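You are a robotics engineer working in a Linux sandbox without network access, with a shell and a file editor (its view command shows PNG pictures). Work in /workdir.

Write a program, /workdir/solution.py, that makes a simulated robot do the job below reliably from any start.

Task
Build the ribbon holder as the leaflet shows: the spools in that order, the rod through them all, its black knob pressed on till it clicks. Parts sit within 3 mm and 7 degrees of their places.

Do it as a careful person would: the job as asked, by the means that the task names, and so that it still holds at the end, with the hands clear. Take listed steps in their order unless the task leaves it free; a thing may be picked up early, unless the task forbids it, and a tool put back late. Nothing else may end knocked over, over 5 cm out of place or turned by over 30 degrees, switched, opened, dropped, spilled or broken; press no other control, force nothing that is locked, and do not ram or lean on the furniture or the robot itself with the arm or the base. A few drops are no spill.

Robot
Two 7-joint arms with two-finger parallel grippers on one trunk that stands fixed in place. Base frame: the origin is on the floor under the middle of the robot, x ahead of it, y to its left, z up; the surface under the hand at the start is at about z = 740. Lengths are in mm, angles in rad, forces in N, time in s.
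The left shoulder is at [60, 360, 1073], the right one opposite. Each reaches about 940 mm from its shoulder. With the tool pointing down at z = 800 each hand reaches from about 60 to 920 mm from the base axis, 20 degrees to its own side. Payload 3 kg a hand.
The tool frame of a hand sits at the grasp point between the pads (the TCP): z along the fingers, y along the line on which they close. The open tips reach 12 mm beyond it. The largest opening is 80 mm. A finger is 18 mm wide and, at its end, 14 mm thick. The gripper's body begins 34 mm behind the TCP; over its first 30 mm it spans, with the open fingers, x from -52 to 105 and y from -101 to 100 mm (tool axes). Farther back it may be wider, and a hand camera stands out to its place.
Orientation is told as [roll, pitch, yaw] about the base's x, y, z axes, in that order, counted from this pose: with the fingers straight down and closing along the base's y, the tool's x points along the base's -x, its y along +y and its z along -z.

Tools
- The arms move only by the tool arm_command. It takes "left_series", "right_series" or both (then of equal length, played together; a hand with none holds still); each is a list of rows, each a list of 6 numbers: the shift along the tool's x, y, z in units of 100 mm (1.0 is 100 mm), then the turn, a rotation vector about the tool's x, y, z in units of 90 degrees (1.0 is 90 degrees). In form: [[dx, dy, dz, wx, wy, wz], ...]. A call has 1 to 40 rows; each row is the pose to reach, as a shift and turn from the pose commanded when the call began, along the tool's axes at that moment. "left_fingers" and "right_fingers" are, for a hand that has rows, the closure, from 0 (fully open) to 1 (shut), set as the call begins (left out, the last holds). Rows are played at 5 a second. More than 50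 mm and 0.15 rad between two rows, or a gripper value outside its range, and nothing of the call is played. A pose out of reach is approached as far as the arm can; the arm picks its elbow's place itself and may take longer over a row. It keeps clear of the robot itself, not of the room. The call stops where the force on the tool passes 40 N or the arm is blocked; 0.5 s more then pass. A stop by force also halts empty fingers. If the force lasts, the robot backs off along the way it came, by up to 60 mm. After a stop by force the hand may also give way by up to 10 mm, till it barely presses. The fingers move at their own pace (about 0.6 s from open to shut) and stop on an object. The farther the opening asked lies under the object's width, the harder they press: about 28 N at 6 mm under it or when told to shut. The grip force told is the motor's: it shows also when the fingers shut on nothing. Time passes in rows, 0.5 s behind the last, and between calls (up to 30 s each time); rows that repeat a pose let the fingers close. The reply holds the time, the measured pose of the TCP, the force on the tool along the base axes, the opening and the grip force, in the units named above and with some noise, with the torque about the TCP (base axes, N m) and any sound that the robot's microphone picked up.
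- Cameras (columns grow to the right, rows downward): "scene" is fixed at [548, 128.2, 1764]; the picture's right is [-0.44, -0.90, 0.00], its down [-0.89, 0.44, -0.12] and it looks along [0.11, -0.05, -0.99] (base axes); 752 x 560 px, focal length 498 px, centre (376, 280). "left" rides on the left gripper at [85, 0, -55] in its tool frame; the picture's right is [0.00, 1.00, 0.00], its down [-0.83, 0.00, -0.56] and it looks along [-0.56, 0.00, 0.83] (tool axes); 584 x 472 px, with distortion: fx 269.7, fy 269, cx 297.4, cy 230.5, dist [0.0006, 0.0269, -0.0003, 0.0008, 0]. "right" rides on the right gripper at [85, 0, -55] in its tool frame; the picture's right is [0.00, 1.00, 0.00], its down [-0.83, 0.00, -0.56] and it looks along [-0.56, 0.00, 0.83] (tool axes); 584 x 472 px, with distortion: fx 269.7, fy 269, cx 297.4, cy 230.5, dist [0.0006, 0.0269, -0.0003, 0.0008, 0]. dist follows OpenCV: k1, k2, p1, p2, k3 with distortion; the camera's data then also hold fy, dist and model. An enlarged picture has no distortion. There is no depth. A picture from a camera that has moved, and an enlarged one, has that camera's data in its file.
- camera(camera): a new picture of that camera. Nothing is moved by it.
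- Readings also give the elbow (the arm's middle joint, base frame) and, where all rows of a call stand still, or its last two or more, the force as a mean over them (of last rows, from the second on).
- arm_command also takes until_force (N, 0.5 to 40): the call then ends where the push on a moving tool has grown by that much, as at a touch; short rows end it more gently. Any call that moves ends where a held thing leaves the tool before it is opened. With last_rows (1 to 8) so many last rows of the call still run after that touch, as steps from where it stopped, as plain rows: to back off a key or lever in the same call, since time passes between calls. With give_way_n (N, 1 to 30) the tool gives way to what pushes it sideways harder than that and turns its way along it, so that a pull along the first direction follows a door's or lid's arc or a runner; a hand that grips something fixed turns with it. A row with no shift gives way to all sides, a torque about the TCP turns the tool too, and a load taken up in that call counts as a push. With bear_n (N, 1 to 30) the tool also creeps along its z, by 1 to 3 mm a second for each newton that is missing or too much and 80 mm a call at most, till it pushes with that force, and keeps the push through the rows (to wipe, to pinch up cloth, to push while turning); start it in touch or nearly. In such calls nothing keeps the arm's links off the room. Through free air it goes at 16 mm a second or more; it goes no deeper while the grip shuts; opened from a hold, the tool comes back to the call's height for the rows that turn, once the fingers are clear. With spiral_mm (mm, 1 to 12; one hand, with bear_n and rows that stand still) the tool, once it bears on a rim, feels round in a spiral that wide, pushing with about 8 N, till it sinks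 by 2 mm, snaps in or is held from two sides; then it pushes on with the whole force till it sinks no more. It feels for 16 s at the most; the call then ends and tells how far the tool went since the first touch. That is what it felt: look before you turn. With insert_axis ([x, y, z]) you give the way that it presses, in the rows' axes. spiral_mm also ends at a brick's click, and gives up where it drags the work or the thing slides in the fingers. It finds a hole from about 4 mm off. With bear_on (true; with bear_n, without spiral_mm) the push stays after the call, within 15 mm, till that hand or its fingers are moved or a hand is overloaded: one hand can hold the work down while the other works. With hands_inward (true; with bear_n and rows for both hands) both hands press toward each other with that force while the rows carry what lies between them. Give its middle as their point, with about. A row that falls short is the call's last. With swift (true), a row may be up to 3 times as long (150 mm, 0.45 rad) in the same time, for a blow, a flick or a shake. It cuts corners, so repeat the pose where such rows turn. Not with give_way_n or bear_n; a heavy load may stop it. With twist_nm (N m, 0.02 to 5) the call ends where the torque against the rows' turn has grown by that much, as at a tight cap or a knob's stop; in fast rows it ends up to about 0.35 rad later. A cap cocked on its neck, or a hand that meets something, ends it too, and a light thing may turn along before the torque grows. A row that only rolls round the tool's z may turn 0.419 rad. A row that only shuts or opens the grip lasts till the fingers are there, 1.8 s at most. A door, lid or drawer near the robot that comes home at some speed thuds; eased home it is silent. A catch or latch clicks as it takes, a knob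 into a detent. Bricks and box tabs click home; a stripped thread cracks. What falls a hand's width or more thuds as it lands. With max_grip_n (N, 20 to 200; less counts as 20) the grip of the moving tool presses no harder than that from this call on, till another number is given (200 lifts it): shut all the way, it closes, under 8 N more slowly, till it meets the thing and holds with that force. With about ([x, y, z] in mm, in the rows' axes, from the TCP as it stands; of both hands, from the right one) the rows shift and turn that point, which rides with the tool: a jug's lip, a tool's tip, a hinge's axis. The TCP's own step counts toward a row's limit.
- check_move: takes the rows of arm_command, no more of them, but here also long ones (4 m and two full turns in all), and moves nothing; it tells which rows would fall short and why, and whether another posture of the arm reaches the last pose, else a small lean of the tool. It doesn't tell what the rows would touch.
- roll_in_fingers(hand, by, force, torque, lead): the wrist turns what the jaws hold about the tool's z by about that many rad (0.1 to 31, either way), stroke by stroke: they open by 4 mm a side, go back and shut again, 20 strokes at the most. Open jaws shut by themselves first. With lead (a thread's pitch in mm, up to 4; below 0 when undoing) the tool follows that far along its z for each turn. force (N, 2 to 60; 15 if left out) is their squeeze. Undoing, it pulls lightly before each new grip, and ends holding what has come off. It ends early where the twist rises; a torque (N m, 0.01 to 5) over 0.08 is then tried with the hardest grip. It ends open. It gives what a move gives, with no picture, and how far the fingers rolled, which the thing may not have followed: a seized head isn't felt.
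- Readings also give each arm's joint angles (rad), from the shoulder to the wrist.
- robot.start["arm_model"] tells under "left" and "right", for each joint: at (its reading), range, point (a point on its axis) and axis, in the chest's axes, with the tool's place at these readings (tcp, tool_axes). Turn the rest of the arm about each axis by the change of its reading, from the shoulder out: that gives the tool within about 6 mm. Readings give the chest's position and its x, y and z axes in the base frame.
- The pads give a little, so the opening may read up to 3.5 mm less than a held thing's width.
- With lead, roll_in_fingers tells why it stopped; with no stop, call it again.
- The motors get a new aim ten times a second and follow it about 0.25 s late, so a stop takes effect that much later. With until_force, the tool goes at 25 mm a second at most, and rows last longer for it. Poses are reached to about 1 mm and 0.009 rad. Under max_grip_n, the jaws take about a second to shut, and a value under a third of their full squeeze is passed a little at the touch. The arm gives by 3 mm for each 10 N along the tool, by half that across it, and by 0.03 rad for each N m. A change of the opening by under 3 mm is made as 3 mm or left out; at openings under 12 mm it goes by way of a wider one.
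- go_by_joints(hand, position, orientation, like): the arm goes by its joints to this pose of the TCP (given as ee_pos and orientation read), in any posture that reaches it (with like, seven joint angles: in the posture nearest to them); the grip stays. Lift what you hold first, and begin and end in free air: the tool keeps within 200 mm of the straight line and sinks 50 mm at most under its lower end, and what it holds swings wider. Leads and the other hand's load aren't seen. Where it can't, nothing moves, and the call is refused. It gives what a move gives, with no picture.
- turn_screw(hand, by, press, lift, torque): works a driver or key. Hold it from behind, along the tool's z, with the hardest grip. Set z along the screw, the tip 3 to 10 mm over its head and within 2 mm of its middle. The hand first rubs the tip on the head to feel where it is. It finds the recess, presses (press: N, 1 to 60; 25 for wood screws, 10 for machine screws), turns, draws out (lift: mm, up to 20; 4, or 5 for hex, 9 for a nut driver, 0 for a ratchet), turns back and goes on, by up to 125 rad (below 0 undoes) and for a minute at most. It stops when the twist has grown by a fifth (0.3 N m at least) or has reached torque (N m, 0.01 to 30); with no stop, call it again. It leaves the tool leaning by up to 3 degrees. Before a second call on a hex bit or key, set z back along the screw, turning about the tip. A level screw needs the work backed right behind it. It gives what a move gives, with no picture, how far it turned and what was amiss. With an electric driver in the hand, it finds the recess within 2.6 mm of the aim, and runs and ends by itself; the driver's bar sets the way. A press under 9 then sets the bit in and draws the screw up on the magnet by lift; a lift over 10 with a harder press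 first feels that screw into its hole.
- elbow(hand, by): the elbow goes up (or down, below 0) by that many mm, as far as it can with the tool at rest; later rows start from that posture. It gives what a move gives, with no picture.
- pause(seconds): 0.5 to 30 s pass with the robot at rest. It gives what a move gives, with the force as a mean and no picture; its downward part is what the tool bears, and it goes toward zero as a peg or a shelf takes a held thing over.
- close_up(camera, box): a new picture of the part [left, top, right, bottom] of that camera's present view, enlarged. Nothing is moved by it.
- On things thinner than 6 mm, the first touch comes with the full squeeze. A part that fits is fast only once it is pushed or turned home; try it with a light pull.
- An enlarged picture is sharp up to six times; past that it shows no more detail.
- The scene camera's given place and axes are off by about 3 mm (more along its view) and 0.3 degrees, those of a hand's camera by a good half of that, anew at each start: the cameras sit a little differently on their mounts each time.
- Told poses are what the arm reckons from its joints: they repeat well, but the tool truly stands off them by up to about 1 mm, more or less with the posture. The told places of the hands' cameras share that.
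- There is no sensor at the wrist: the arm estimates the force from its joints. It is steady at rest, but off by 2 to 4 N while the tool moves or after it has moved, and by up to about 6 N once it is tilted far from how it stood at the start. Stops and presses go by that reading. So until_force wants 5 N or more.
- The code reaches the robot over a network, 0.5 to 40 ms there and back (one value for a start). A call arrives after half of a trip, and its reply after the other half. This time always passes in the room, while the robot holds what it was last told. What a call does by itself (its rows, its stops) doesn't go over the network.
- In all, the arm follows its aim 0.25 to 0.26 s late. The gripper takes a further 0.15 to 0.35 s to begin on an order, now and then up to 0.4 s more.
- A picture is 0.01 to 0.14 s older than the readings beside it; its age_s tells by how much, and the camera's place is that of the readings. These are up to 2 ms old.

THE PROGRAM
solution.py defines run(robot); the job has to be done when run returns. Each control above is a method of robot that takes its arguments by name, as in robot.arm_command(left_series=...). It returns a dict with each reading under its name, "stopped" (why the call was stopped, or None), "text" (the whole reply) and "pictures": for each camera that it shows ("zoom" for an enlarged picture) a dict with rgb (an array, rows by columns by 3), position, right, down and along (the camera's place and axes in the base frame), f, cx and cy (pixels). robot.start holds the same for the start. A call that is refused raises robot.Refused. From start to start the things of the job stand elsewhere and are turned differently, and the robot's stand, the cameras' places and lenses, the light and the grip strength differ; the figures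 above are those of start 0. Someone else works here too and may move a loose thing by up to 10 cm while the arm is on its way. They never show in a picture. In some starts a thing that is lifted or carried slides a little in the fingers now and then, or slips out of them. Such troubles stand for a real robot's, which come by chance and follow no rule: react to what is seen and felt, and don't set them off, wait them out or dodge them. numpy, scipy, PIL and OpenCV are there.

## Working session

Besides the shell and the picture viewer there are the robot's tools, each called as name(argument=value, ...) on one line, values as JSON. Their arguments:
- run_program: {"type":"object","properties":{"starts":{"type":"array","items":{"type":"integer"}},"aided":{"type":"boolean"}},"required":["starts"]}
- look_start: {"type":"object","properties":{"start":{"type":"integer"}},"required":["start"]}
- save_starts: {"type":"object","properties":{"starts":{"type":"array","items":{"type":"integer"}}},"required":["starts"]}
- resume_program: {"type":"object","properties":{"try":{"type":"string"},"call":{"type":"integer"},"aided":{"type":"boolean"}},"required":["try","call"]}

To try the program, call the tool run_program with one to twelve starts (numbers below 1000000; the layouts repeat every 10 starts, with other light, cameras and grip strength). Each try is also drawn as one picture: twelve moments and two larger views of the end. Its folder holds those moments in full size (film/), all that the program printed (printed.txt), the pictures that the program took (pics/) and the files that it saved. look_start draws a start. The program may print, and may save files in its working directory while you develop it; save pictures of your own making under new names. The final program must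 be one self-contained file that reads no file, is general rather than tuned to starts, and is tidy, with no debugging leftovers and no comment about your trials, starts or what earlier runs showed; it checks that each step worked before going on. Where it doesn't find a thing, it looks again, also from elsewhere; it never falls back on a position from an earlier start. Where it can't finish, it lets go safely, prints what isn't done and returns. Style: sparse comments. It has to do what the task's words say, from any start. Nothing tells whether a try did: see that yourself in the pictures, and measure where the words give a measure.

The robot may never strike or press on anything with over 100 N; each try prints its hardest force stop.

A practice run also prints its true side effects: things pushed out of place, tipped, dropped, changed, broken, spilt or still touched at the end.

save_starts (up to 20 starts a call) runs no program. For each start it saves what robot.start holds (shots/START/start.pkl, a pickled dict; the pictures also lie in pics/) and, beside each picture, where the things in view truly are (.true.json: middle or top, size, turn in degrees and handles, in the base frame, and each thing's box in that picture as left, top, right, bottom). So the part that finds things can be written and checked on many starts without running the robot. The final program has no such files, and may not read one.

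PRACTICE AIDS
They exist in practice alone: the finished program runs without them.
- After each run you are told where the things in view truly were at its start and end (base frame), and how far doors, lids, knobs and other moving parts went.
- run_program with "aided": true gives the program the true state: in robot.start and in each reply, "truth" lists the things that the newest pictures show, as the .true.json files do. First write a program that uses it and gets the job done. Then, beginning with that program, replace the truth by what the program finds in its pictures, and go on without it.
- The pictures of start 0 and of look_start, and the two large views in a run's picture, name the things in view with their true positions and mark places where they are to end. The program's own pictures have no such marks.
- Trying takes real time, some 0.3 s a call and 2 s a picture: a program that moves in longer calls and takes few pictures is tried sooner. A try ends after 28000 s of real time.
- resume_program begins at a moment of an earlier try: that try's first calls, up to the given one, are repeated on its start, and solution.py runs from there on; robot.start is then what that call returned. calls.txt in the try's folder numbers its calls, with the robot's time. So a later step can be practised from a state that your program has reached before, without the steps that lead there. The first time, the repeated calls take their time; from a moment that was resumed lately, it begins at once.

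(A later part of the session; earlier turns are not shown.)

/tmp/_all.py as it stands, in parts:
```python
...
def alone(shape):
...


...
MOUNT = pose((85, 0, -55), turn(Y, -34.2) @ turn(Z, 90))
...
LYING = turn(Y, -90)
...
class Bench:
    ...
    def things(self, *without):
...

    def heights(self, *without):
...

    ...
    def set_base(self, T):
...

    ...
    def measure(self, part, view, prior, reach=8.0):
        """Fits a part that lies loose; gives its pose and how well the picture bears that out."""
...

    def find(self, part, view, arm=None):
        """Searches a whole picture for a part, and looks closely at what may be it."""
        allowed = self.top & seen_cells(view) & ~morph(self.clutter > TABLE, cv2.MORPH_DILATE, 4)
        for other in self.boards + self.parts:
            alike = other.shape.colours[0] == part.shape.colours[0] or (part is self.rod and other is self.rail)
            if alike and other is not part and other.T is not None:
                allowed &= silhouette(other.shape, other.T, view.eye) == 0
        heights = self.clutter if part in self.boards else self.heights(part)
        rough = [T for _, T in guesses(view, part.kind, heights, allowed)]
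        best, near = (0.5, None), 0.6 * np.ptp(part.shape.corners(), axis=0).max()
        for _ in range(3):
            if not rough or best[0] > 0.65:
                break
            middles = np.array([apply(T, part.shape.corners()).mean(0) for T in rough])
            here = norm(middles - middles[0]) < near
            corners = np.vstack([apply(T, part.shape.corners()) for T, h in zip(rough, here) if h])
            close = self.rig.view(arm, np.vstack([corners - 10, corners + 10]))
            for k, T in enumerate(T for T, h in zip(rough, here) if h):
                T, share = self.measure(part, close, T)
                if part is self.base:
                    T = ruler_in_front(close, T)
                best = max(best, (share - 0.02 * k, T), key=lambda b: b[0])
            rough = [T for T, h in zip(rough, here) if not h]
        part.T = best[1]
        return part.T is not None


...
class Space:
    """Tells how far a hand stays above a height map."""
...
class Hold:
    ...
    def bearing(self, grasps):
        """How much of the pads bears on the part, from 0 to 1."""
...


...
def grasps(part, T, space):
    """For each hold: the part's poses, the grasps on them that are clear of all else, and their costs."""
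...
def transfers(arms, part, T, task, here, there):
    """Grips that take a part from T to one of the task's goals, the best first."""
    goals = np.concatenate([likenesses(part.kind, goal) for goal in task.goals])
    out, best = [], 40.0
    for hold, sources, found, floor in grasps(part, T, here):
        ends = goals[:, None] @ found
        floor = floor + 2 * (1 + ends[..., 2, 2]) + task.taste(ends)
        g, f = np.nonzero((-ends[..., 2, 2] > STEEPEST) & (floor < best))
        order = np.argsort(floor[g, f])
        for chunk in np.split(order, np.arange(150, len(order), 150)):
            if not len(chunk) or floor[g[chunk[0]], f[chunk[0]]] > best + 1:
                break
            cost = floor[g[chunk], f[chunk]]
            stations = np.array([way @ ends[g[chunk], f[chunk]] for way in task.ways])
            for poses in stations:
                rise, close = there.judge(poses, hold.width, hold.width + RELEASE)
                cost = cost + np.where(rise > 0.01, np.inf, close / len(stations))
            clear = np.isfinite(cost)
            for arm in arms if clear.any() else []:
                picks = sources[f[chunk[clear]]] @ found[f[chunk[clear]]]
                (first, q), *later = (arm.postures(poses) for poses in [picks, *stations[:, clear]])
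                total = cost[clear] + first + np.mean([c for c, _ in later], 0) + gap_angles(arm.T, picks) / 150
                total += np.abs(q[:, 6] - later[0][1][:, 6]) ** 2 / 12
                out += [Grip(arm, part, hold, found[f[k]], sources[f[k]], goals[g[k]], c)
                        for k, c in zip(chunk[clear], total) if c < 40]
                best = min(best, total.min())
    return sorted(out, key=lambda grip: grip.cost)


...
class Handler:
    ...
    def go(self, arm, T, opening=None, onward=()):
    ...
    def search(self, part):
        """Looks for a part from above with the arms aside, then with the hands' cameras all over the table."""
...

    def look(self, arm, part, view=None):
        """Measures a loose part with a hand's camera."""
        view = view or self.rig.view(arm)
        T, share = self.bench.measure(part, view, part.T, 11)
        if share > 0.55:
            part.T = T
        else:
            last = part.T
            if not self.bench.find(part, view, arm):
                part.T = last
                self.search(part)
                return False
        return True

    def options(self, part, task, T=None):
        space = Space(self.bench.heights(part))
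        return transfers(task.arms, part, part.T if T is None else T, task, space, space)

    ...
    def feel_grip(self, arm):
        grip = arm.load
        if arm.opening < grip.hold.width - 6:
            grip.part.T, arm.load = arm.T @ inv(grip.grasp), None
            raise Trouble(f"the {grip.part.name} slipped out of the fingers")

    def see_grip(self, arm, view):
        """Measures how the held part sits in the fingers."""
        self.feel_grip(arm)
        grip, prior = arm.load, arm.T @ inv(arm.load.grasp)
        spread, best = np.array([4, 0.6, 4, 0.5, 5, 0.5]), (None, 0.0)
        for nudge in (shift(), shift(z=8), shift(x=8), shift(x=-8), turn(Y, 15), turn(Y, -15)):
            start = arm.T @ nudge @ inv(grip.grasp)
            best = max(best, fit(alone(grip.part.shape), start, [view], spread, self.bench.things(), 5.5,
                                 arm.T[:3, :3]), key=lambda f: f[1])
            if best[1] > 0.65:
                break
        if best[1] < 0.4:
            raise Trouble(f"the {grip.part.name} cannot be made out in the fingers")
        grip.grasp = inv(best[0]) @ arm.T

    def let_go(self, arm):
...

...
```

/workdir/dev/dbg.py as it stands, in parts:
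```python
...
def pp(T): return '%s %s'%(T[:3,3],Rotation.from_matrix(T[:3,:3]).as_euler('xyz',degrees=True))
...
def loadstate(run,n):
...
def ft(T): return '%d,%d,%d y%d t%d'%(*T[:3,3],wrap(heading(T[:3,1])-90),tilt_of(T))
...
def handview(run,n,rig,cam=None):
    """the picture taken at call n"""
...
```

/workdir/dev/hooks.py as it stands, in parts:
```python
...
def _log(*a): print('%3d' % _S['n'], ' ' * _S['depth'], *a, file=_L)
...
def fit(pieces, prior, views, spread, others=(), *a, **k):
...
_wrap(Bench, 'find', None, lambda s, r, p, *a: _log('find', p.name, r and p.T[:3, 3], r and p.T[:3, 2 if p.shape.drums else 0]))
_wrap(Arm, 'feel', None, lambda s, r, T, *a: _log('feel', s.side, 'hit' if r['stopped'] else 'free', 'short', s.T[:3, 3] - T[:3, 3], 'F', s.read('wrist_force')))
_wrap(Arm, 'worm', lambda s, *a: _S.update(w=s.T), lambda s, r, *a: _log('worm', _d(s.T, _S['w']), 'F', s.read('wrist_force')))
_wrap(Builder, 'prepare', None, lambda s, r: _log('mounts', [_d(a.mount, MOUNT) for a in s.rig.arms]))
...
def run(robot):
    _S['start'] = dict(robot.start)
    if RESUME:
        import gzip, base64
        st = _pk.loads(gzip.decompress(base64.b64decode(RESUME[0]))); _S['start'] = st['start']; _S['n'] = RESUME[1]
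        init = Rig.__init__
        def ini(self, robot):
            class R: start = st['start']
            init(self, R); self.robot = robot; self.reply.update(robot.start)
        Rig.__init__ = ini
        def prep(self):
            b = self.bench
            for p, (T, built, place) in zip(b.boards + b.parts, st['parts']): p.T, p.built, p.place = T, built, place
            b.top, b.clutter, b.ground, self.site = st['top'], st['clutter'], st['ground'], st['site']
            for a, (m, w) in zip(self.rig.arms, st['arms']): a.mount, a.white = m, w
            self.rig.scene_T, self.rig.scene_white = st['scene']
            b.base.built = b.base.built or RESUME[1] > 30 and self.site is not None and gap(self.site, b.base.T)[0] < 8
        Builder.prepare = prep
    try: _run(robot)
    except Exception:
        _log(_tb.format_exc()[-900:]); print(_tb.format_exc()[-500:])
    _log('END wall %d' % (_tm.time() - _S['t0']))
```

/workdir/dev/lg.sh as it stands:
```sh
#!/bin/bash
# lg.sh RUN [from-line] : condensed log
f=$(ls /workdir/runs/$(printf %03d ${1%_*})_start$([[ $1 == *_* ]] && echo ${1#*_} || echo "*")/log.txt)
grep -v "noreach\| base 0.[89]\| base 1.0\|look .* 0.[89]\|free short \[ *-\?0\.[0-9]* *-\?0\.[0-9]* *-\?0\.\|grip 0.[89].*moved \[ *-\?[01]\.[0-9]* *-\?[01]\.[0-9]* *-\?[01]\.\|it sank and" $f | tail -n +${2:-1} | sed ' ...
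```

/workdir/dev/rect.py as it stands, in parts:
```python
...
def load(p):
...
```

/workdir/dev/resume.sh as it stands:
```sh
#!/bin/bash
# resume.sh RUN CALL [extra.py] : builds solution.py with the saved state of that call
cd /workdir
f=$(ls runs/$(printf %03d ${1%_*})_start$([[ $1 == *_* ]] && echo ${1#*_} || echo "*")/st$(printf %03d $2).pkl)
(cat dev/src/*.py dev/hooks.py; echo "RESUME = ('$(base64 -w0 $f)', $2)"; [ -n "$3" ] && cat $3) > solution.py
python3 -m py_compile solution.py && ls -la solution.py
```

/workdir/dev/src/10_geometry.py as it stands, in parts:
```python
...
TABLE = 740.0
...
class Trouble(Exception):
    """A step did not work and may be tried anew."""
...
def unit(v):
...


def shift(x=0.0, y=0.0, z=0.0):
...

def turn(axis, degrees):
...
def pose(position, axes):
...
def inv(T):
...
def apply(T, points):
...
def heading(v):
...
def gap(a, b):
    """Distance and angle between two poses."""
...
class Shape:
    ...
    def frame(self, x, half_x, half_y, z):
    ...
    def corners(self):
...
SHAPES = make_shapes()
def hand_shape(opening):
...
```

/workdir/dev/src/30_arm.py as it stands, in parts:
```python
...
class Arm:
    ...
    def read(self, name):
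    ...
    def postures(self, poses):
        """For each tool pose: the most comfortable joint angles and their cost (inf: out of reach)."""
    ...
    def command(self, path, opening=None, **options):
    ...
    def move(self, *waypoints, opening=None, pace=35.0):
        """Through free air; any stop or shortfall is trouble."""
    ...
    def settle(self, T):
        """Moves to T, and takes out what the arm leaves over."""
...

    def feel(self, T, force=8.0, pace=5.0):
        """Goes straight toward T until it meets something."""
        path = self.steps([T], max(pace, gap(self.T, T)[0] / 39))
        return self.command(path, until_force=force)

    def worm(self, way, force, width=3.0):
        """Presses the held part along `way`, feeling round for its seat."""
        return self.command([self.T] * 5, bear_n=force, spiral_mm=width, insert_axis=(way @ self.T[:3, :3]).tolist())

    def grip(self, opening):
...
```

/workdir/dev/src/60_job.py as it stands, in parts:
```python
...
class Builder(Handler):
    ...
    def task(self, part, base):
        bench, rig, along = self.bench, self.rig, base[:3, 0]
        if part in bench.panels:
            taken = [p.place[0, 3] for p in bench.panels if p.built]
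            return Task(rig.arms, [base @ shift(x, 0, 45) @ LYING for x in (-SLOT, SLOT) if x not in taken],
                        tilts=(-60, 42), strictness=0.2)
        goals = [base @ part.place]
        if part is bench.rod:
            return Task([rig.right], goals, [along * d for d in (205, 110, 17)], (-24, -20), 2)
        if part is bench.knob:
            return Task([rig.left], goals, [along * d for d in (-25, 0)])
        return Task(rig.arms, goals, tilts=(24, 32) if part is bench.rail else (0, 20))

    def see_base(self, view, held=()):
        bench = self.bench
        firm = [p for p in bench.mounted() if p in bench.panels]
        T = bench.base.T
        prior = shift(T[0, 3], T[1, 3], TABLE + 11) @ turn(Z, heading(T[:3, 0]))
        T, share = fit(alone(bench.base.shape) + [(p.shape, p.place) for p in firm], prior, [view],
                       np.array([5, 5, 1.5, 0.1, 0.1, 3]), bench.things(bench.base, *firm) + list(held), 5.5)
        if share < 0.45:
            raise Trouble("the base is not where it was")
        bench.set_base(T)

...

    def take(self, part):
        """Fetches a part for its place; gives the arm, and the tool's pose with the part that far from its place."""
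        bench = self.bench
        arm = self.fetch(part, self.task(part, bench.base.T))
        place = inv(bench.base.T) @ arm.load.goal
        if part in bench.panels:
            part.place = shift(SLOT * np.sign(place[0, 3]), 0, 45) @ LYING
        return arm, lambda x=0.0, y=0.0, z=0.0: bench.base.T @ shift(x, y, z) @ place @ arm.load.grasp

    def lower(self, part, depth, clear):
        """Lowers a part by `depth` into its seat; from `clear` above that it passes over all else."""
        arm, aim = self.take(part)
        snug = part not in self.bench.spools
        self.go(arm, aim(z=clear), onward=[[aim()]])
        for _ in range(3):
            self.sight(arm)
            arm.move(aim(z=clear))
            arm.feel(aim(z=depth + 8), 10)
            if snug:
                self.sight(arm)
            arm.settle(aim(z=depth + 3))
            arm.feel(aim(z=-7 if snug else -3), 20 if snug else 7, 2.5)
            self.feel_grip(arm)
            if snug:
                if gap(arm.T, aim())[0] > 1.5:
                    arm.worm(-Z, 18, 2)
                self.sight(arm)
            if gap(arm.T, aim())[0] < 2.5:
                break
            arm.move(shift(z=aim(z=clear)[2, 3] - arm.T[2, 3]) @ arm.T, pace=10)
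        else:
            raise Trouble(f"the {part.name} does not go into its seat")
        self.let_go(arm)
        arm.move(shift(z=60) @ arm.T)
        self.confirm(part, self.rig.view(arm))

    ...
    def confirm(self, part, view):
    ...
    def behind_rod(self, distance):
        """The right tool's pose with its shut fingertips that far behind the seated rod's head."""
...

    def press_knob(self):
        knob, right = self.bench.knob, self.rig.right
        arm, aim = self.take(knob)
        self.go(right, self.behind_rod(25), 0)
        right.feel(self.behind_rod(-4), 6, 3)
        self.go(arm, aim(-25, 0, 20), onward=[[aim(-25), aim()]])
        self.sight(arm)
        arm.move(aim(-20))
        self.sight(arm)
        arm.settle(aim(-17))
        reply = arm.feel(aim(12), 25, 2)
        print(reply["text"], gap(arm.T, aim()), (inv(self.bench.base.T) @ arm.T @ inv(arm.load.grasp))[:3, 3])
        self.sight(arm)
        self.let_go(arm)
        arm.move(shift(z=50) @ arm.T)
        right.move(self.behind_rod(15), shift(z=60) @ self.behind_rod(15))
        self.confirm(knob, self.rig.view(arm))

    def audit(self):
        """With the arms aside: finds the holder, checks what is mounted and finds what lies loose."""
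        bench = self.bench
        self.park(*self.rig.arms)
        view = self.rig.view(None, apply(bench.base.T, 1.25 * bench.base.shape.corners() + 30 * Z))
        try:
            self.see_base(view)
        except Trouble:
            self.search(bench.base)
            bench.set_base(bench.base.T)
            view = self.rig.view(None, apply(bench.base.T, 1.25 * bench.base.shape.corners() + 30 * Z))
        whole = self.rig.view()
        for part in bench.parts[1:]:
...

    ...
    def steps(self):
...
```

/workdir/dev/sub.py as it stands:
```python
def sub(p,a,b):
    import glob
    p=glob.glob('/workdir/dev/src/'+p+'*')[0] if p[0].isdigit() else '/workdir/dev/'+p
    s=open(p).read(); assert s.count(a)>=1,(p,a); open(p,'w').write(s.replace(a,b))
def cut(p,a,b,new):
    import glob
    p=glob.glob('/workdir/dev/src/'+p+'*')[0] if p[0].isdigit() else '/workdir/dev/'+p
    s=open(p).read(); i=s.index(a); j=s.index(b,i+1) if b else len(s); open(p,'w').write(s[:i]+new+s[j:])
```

View /tmp/a.png

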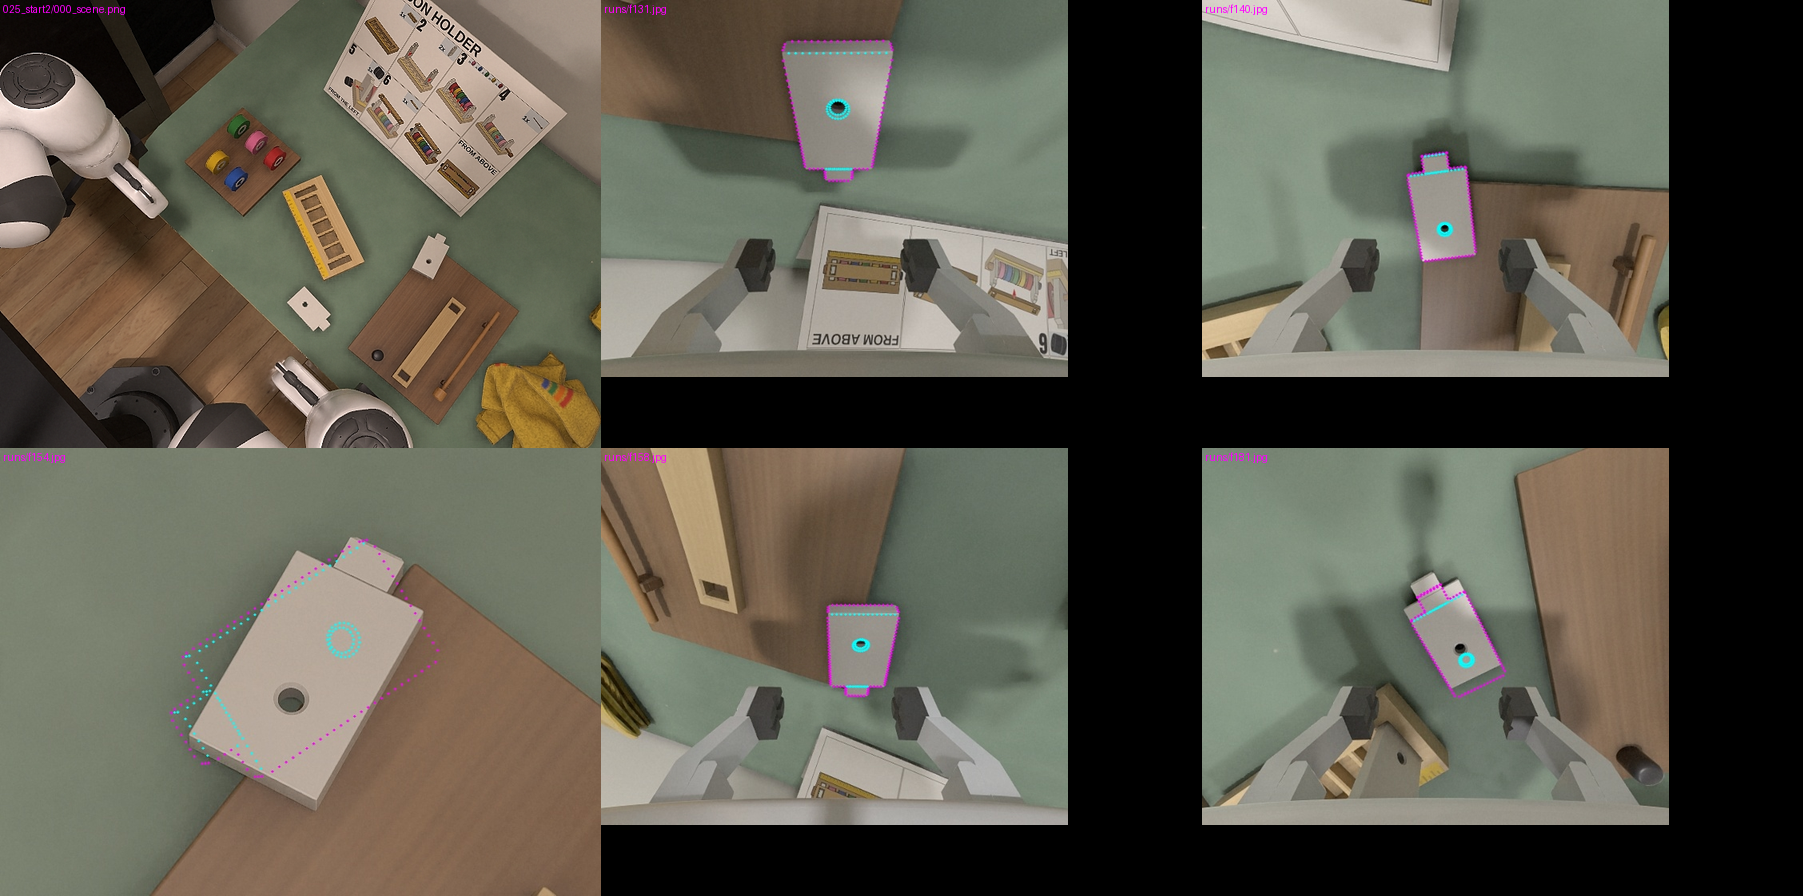

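```bash
cd /workdir; sed -n '/^127 ==/,/^162 /p' runs/025_start2/log.txt | sed 's/  */ /g' | cut -c1-110 | head -12; cat > /tmp/t.py <<'E'
exec(open('dev/dbg.py').read())
B,b,rig=loadstate('25_2',127); p=b.panels[1]; print(pp(p.T))
v=handview('25_2',131,rig,'right'); T,s=b.measure(p,v,p.T,11); print(pp(T),s)
for U in (p.T,T):
    sp=Space(b.heights(p))
    for hold,src,found,cost in grasps(p,U,sp):
        tools=src@found; c,q=rig.right.postures(tools); tot=cost+c; k=tot.argmin()
        print(hold.frame[:3,3],hold.opening,len(cost),np.isfinite(c).sum(),ft(tools[k]),'%.1f %.1f'%(cost[k],c[k]), 'bear %.2f'%hold.bearing(found[k:k+1])[0])
    print()
E
python3 /tmp/t.py
```

```text
[ 865.16 -282.49  754.24] [ 0.01  0.55 13.28]
[ 867.68 -282.44  753.5 ] [ 0.02  0.59 13.48] 0.9584331002798524
[22.  0.  0.] 62.0 38 30 884,-277,764 y13 t-23 0.7 0.1 bear 0.80
[14.  0.  0.] 62.0 40 32 876,-279,764 y13 t-19 0.3 0.0 bear 0.85
[2. 0. 0.] 62.0 46 38 865,-282,764 y13 t-15 0.6 0.0 bear 0.90
[-14.   0.   0.] 62.0 54 42 850,-285,763 y13 t-11 1.2 0.0 bear 0.95
[-32.   0.   0.] 62.0 62 50 833,-290,763 y13 t-7 1.9 0.0 bear 1.00
[22.  0.  0.] 54 38 30 884,-277,764 y13 t-23 1.9 0.1 bear 0.80
[2. 0. 0.] 54 46 38 865,-282,764 y13 t-15 1.6 0.0 bear 0.90
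[-32.   0.   0.] 54 62 50 833,-290,763 y13 t-7 1.5 0.0 bear 1.00

[22.  0.  0.] 62.0 34 26 887,-277,764 y13 t-23 1.0 0.1 bear 0.71
[14.  0.  0.] 62.0 38 30 879,-279,764 y13 t-19 0.5 0.1 bear 0.76
[2. 0. 0.] 62.0 44 36 868,-282,764 y13 t-15 0.8 0.1 bear 0.81
[-14.   0.   0.] 62.0 52 42 853,-285,763 y13 t-11 1.3 0.0 bear 0.87
[-32.   0.   0.] 62.0 62 48 835,-290,763 y13 t-7 1.9 0.0 bear 0.94
[22.  0.  0.] 54 34 26 887,-277,764 y13 t-23 2.2 0.1 bear 0.71
[2. 0. 0.] 54 44 36 868,-282,764 y13 t-15 1.8 0.1 bear 0.81
[-32.   0.   0.] 54 62 48 835,-290,763 y13 t-7 1.5 0.0 bear 0.94
```

```bash
cd /workdir
python3 - <<'E'
exec(open('dev/sub.py').read())
sub('40','np.where(rise > 0.01, np.inf, close / len(stations))','np.where(rise > 1.2, np.inf, close / len(stations) + rise ** 2)')
cut('30','    def feel(','    def worm(','''    def feel(self, T, force=8.0, pace=5.0):
        """Goes straight toward T until it meets something, and eases off there."""
        reply = self.command(self.steps([T], max(pace, gap(self.T, T)[0] / 39)), until_force=force)
        if not reply["stopped"] and gap(self.T, T)[0] > 1.5:
            self.command([self.T @ inv(T) @ self.T])
        return reply

''')
# find keeps the old pose unless it does better
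sub('35','''    def find(self, part, view, arm=None):
        """Searches a whole picture for a part, and looks closely at what may be it."""''','''    def find(self, part, view, arm=None, least=0.5):
        """Searches a whole picture for a part, and looks closely at what may be it."""''')
sub('35','best, near = (0.5, None),','best, near = (least, None),')
sub('35','best[0] > 0.65:','best[0] > 0.75:')
sub('35','''        part.T = best[1]
        return part.T is not None''','''        if best[1] is not None:
            part.T = best[1]
        return best[1] is not None''')
cut('50','    def look(','    def options(','''    def look(self, arm, part, view=None):
        """Measures a loose part with a hand's camera; false if it had to be sought from elsewhere."""
        view = view or self.rig.view(arm)
        T, share = self.bench.measure(part, view, part.T, 11)
        if share < 0.75 and self.bench.find(part, view, arm, max(share + 0.03, 0.55)):
            return True
        if share > 0.55:
            part.T = T
        else:
            self.search(part)
        return share > 0.55

''')
cut('50','        spread, best = np.array([4, 0.6','        if best[1] < 0.4','''        depth = 0.3 if grip.part is self.bench.knob else 4
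        spread, best = np.array([0.6, 4, depth, 5, 0.5, 0.5]), (None, 0.0)
        for nudge in (shift(), shift(z=8), shift(x=8), shift(x=-8), turn(Y, 15), turn(Y, -15)):
            best = max(best, fit(alone(grip.part.shape), arm.T @ nudge @ inv(grip.grasp), [view], spread,
                                 self.bench.things(), 5.5, (arm.T @ MOUNT)[:3, :3]), key=lambda f: f[1])
            if best[1] > 0.7:
                break
''')
sub('50','grip, prior = arm.load, arm.T @ inv(arm.load.grasp)','grip = arm.load')
sub('60','tilts=(-60, 42), strictness=0.2','tilts=(-48, 42), strictness=0.2')
cut('60','    def see_base(','    def take(','''    def see_base(self, view, held=(), panels=False):
        """Measures the holder by its base, or by base and panels together."""
        bench = self.bench
        firm = [p for p in bench.panels if p.built and panels]
        T = bench.base.T
        prior = shift(T[0, 3], T[1, 3], TABLE + 11) @ turn(Z, heading(T[:3, 0]))
        T, share = fit(alone(bench.base.shape) + [(p.shape, p.place) for p in firm], prior, [view],
                       np.array([5, 5, 1.5, 0.1, 0.1, 3]), bench.things(bench.base, *firm) + list(held), 5.5)
        if share < 0.45:
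            raise Trouble("the base is not where it was")
        bench.set_base(T)

    def sight(self, arm, points=None):
        """Measures the held part and the holder in one picture."""
        view, part = self.rig.view(arm, points), arm.load.part
        self.see_grip(arm, view)
        self.see_base(view, [(part.shape, arm.T @ inv(arm.load.grasp))], part not in self.bench.spools)

''')
cut('60','            arm.feel(aim(z=-7 if snug','        else:\n            raise Trouble(f"the {part.name} does not go into','''            arm.feel(aim(z=-7 if snug else -5), 20 if snug else 13, 2.5)
            self.feel_grip(arm)
            if arm.T[2, 3] - aim()[2, 3] > 1.5:
                arm.worm(-Z, 20 if snug else 10, 2)
            if snug:
                self.see_grip(arm, self.rig.view(arm))
            if arm.T[2, 3] - aim()[2, 3] < 2:
                break
            arm.move(shift(z=aim(z=clear)[2, 3] - arm.T[2, 3]) @ arm.T, pace=10)
''')
cut('60','    def press_knob(','    def audit(','''    def press_knob(self):
        knob, right = self.bench.knob, self.rig.right
        arm, aim = self.take(knob)
        self.go(arm, aim(-22, 0, 30), onward=[[aim(-22), aim()]])
        self.go(right, self.behind_rod(25), 0)
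        right.feel(self.behind_rod(-4), 6, 3)
        self.sight(arm)
        arm.move(aim(-4, 0, 26))
        arm.feel(aim(-4, 0, 3), 5, 1.5)
        ray = unit(arm.T[:3, 3] - (arm.T @ MOUNT)[:3, 3])
        lower = arm.T[2, 3] - aim(z=15)[2, 3]
        arm.load.grasp = inv(shift(*-lower * ray / ray[2]) @ arm.T @ inv(arm.load.grasp)) @ arm.T
        arm.move(aim(-4, 0, 20), aim(-20, 0, 20), aim(-20), pace=15)
        self.sight(arm)
        arm.settle(aim(-17))
        for force, far in ((10, 6), (20, 14), (30, 22)):
            reply = arm.feel(aim(far), force, 2)
            print(force, reply["text"][-130:], (inv(self.bench.base.T) @ arm.T @ inv(arm.load.grasp))[:3, 3])
            self.sight(arm)
        self.let_go(arm)
        arm.move(shift(z=50) @ arm.T)
        right.move(self.behind_rod(15), shift(z=60) @ self.behind_rod(15))
        self.confirm(knob, self.rig.view(arm, apply(self.bench.base.T, 1.3 * self.bench.base.shape.corners())))

''')
sub('hooks.py',"'F', s.read('wrist_force')))\n_wrap(Arm, 'worm'","'F', np.array(r[s.side + '_wrist_force'])))\n_wrap(Arm, 'worm'")
sub('hooks.py',"_log(_tb.format_exc()[-900:]); print(_tb.format_exc()[-500:])","_log(_tb.format_exc()[-500:]); print(_tb.format_exc()[-200:])")
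E
cat > /tmp/t.py <<'E'
exec(open('dev/dbg.py').read())
B,b,rig=loadstate('25_10',266)
for n in (277,285,293):
    v=handview('25_10',n,rig,'left'); tcp=v.T@inv(rig.left.mount); v.blockers=[(hand_shape(49),tcp)]
    held=[(SHAPES['pink'],shift(0,0,-6)@pose(tcp[:3,3],b.base.T@LYING))]
    for pn in (True,False):
        B.see_base(v,held,pn); print(n,pn,pp(b.base.T))
E
python3 /tmp/t.py; dev/resume.sh 25_10 329
```

```text
277 True [688.7   69.4  750.73] [ -0.05   0.06 -69.74]
277 False [688.7   69.35 750.96] [  0.     0.   -69.75]
285 True [688.75  69.55 750.43] [ -0.02   0.09 -69.82]
285 False [688.69  69.65 750.56] [  0.01   0.02 -69.84]
293 True [688.88  69.4  750.66] [ -0.04   0.09 -69.84]
293 False [688.79  69.53 750.84] [  0.01   0.   -69.85]
-rw-r--r-- 1 agent agent 2904790 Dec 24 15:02 solution.py
```

resume_program(try="025_start10", call=329)

```text
start 10: the program ran to its end; ended at 535 s after 62 calls; force stops 0; side effects: none; picture: runs/026_start10/film.png
truly, at the start (base frame, mm): ribbon holder base middle [733.0, 63.0, 751.0], turned 51.0 degrees; satin ribbon spool middle [795.0, 248.0, 771.0], turned 38.0 degrees; satin ribbon spool middle [705.0, 331.0, 771.0], turned 38.0 degrees; satin ribbon spool middle [795.0, 358.0, 771.0], turned 38.0 degrees; satin ribbon spool middle [705.0, 275.0, 771.0], turned 38.0 degrees; satin ribbon spool middle [795.0, 303.0, 771.0], turned 38.0 degrees; end panel middle [600.0, 256.0, 746.0], turned 88.0 degrees; end panel middle [727.0, -127.0, 754.0], turned 3.0 degrees; spool rod middle [751.0, -270.0, 764.0], turned -90.0 degrees; top rail middle [723.0, -200.0, 754.0], turned 0.0 degrees; rod knob middle [897.0, 101.0, 750.0], turned -15.0 degrees; holder parts board middle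 [750.0, -195.0, 752.0], turned -90.0 degrees; yellow t-shirt middle [772.0, -473.0, 762.0], its own corners (two of the hem, then the upper outer ends) [[721.0, -480.0, 745.0], [740.0, -471.0, 742.0], [810.0, -530.0, 741.0], [688.0, -395.0, 741.0]], the middle of its top edge [820.0, -429.0, 742.0], 22% lying open; reel board middle [750.0, 303.0, 747.0], turned -90.0 degrees
truly, at the end (base frame, mm): ribbon holder base middle [695.0, 57.0, 751.0], turned -70.0 degrees; satin ribbon spool middle [675.0, 111.0, 778.0], turned 20.0 degrees; satin ribbon spool middle [685.0, 84.0, 778.0], turned 20.0 degrees; satin ribbon spool middle [695.0, 57.0, 778.0], turned 20.0 degrees; satin ribbon spool middle [704.0, 30.0, 778.0], turned 20.0 degrees; satin ribbon spool middle [714.0, 3.0, 778.0], turned 20.0 degrees; end panel middle [666.0, 136.0, 796.0], turned 109.0 degrees; end panel middle [723.0, -22.0, 796.0], turned -70.0 degrees; spool rod middle [696.0, 55.0, 778.0], turned 20.0 degrees; top rail middle [695.0, 57.0, 834.0], turned -70.0 degrees; rod knob middle [661.0, 152.0, 778.0], turned 16.0 degrees
10 the force on the tool changed by as much as was asked; the commanded pose now lies on the row's line, as far along as the tool got [-100.9    0.3   26.7]
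20 [4.712, -1.396]
chest position: [-0.1, -0.1, 1073.0]
chest axes: [[1.0, 0.0, 0.0001], [0.0, 1.0, -0.0001], [-0.0001, 0.0001, 1.0]] [-97.5   0.9  26.8]
30 96]
chest position: [-0.1, -0.1, 1073.0]
chest axes: [[1.0, 0.0, 0.0001], [0.0, 1.0, -0.0001], [-0.0001, 0.0001, 1.0]]
heard: snap [-91.7   3.3  27.4]
```

```bash
cd /workdir && ls dev dev/src && wc -l dev/src/*.py
```

```text
dev:
build.sh
dbg.py
exp_lib.py
hooks.py
lg.sh
mont.py
rect.py
resid.py
resume.sh
setup.py
spy.py
src
sub.py

dev/src:
10_geometry.py
20_vision.py
25_search.py
30_arm.py
35_bench.py
40_plan.py
45_site.py
50_handle.py
60_job.py
  243 dev/src/10_geometry.py
  192 dev/src/20_vision.py
  136 dev/src/25_search.py
  188 dev/src/30_arm.py
  141 dev/src/35_bench.py
  199 dev/src/40_plan.py
  107 dev/src/45_site.py
  245 dev/src/50_handle.py
  243 dev/src/60_job.py
 1694 total
```

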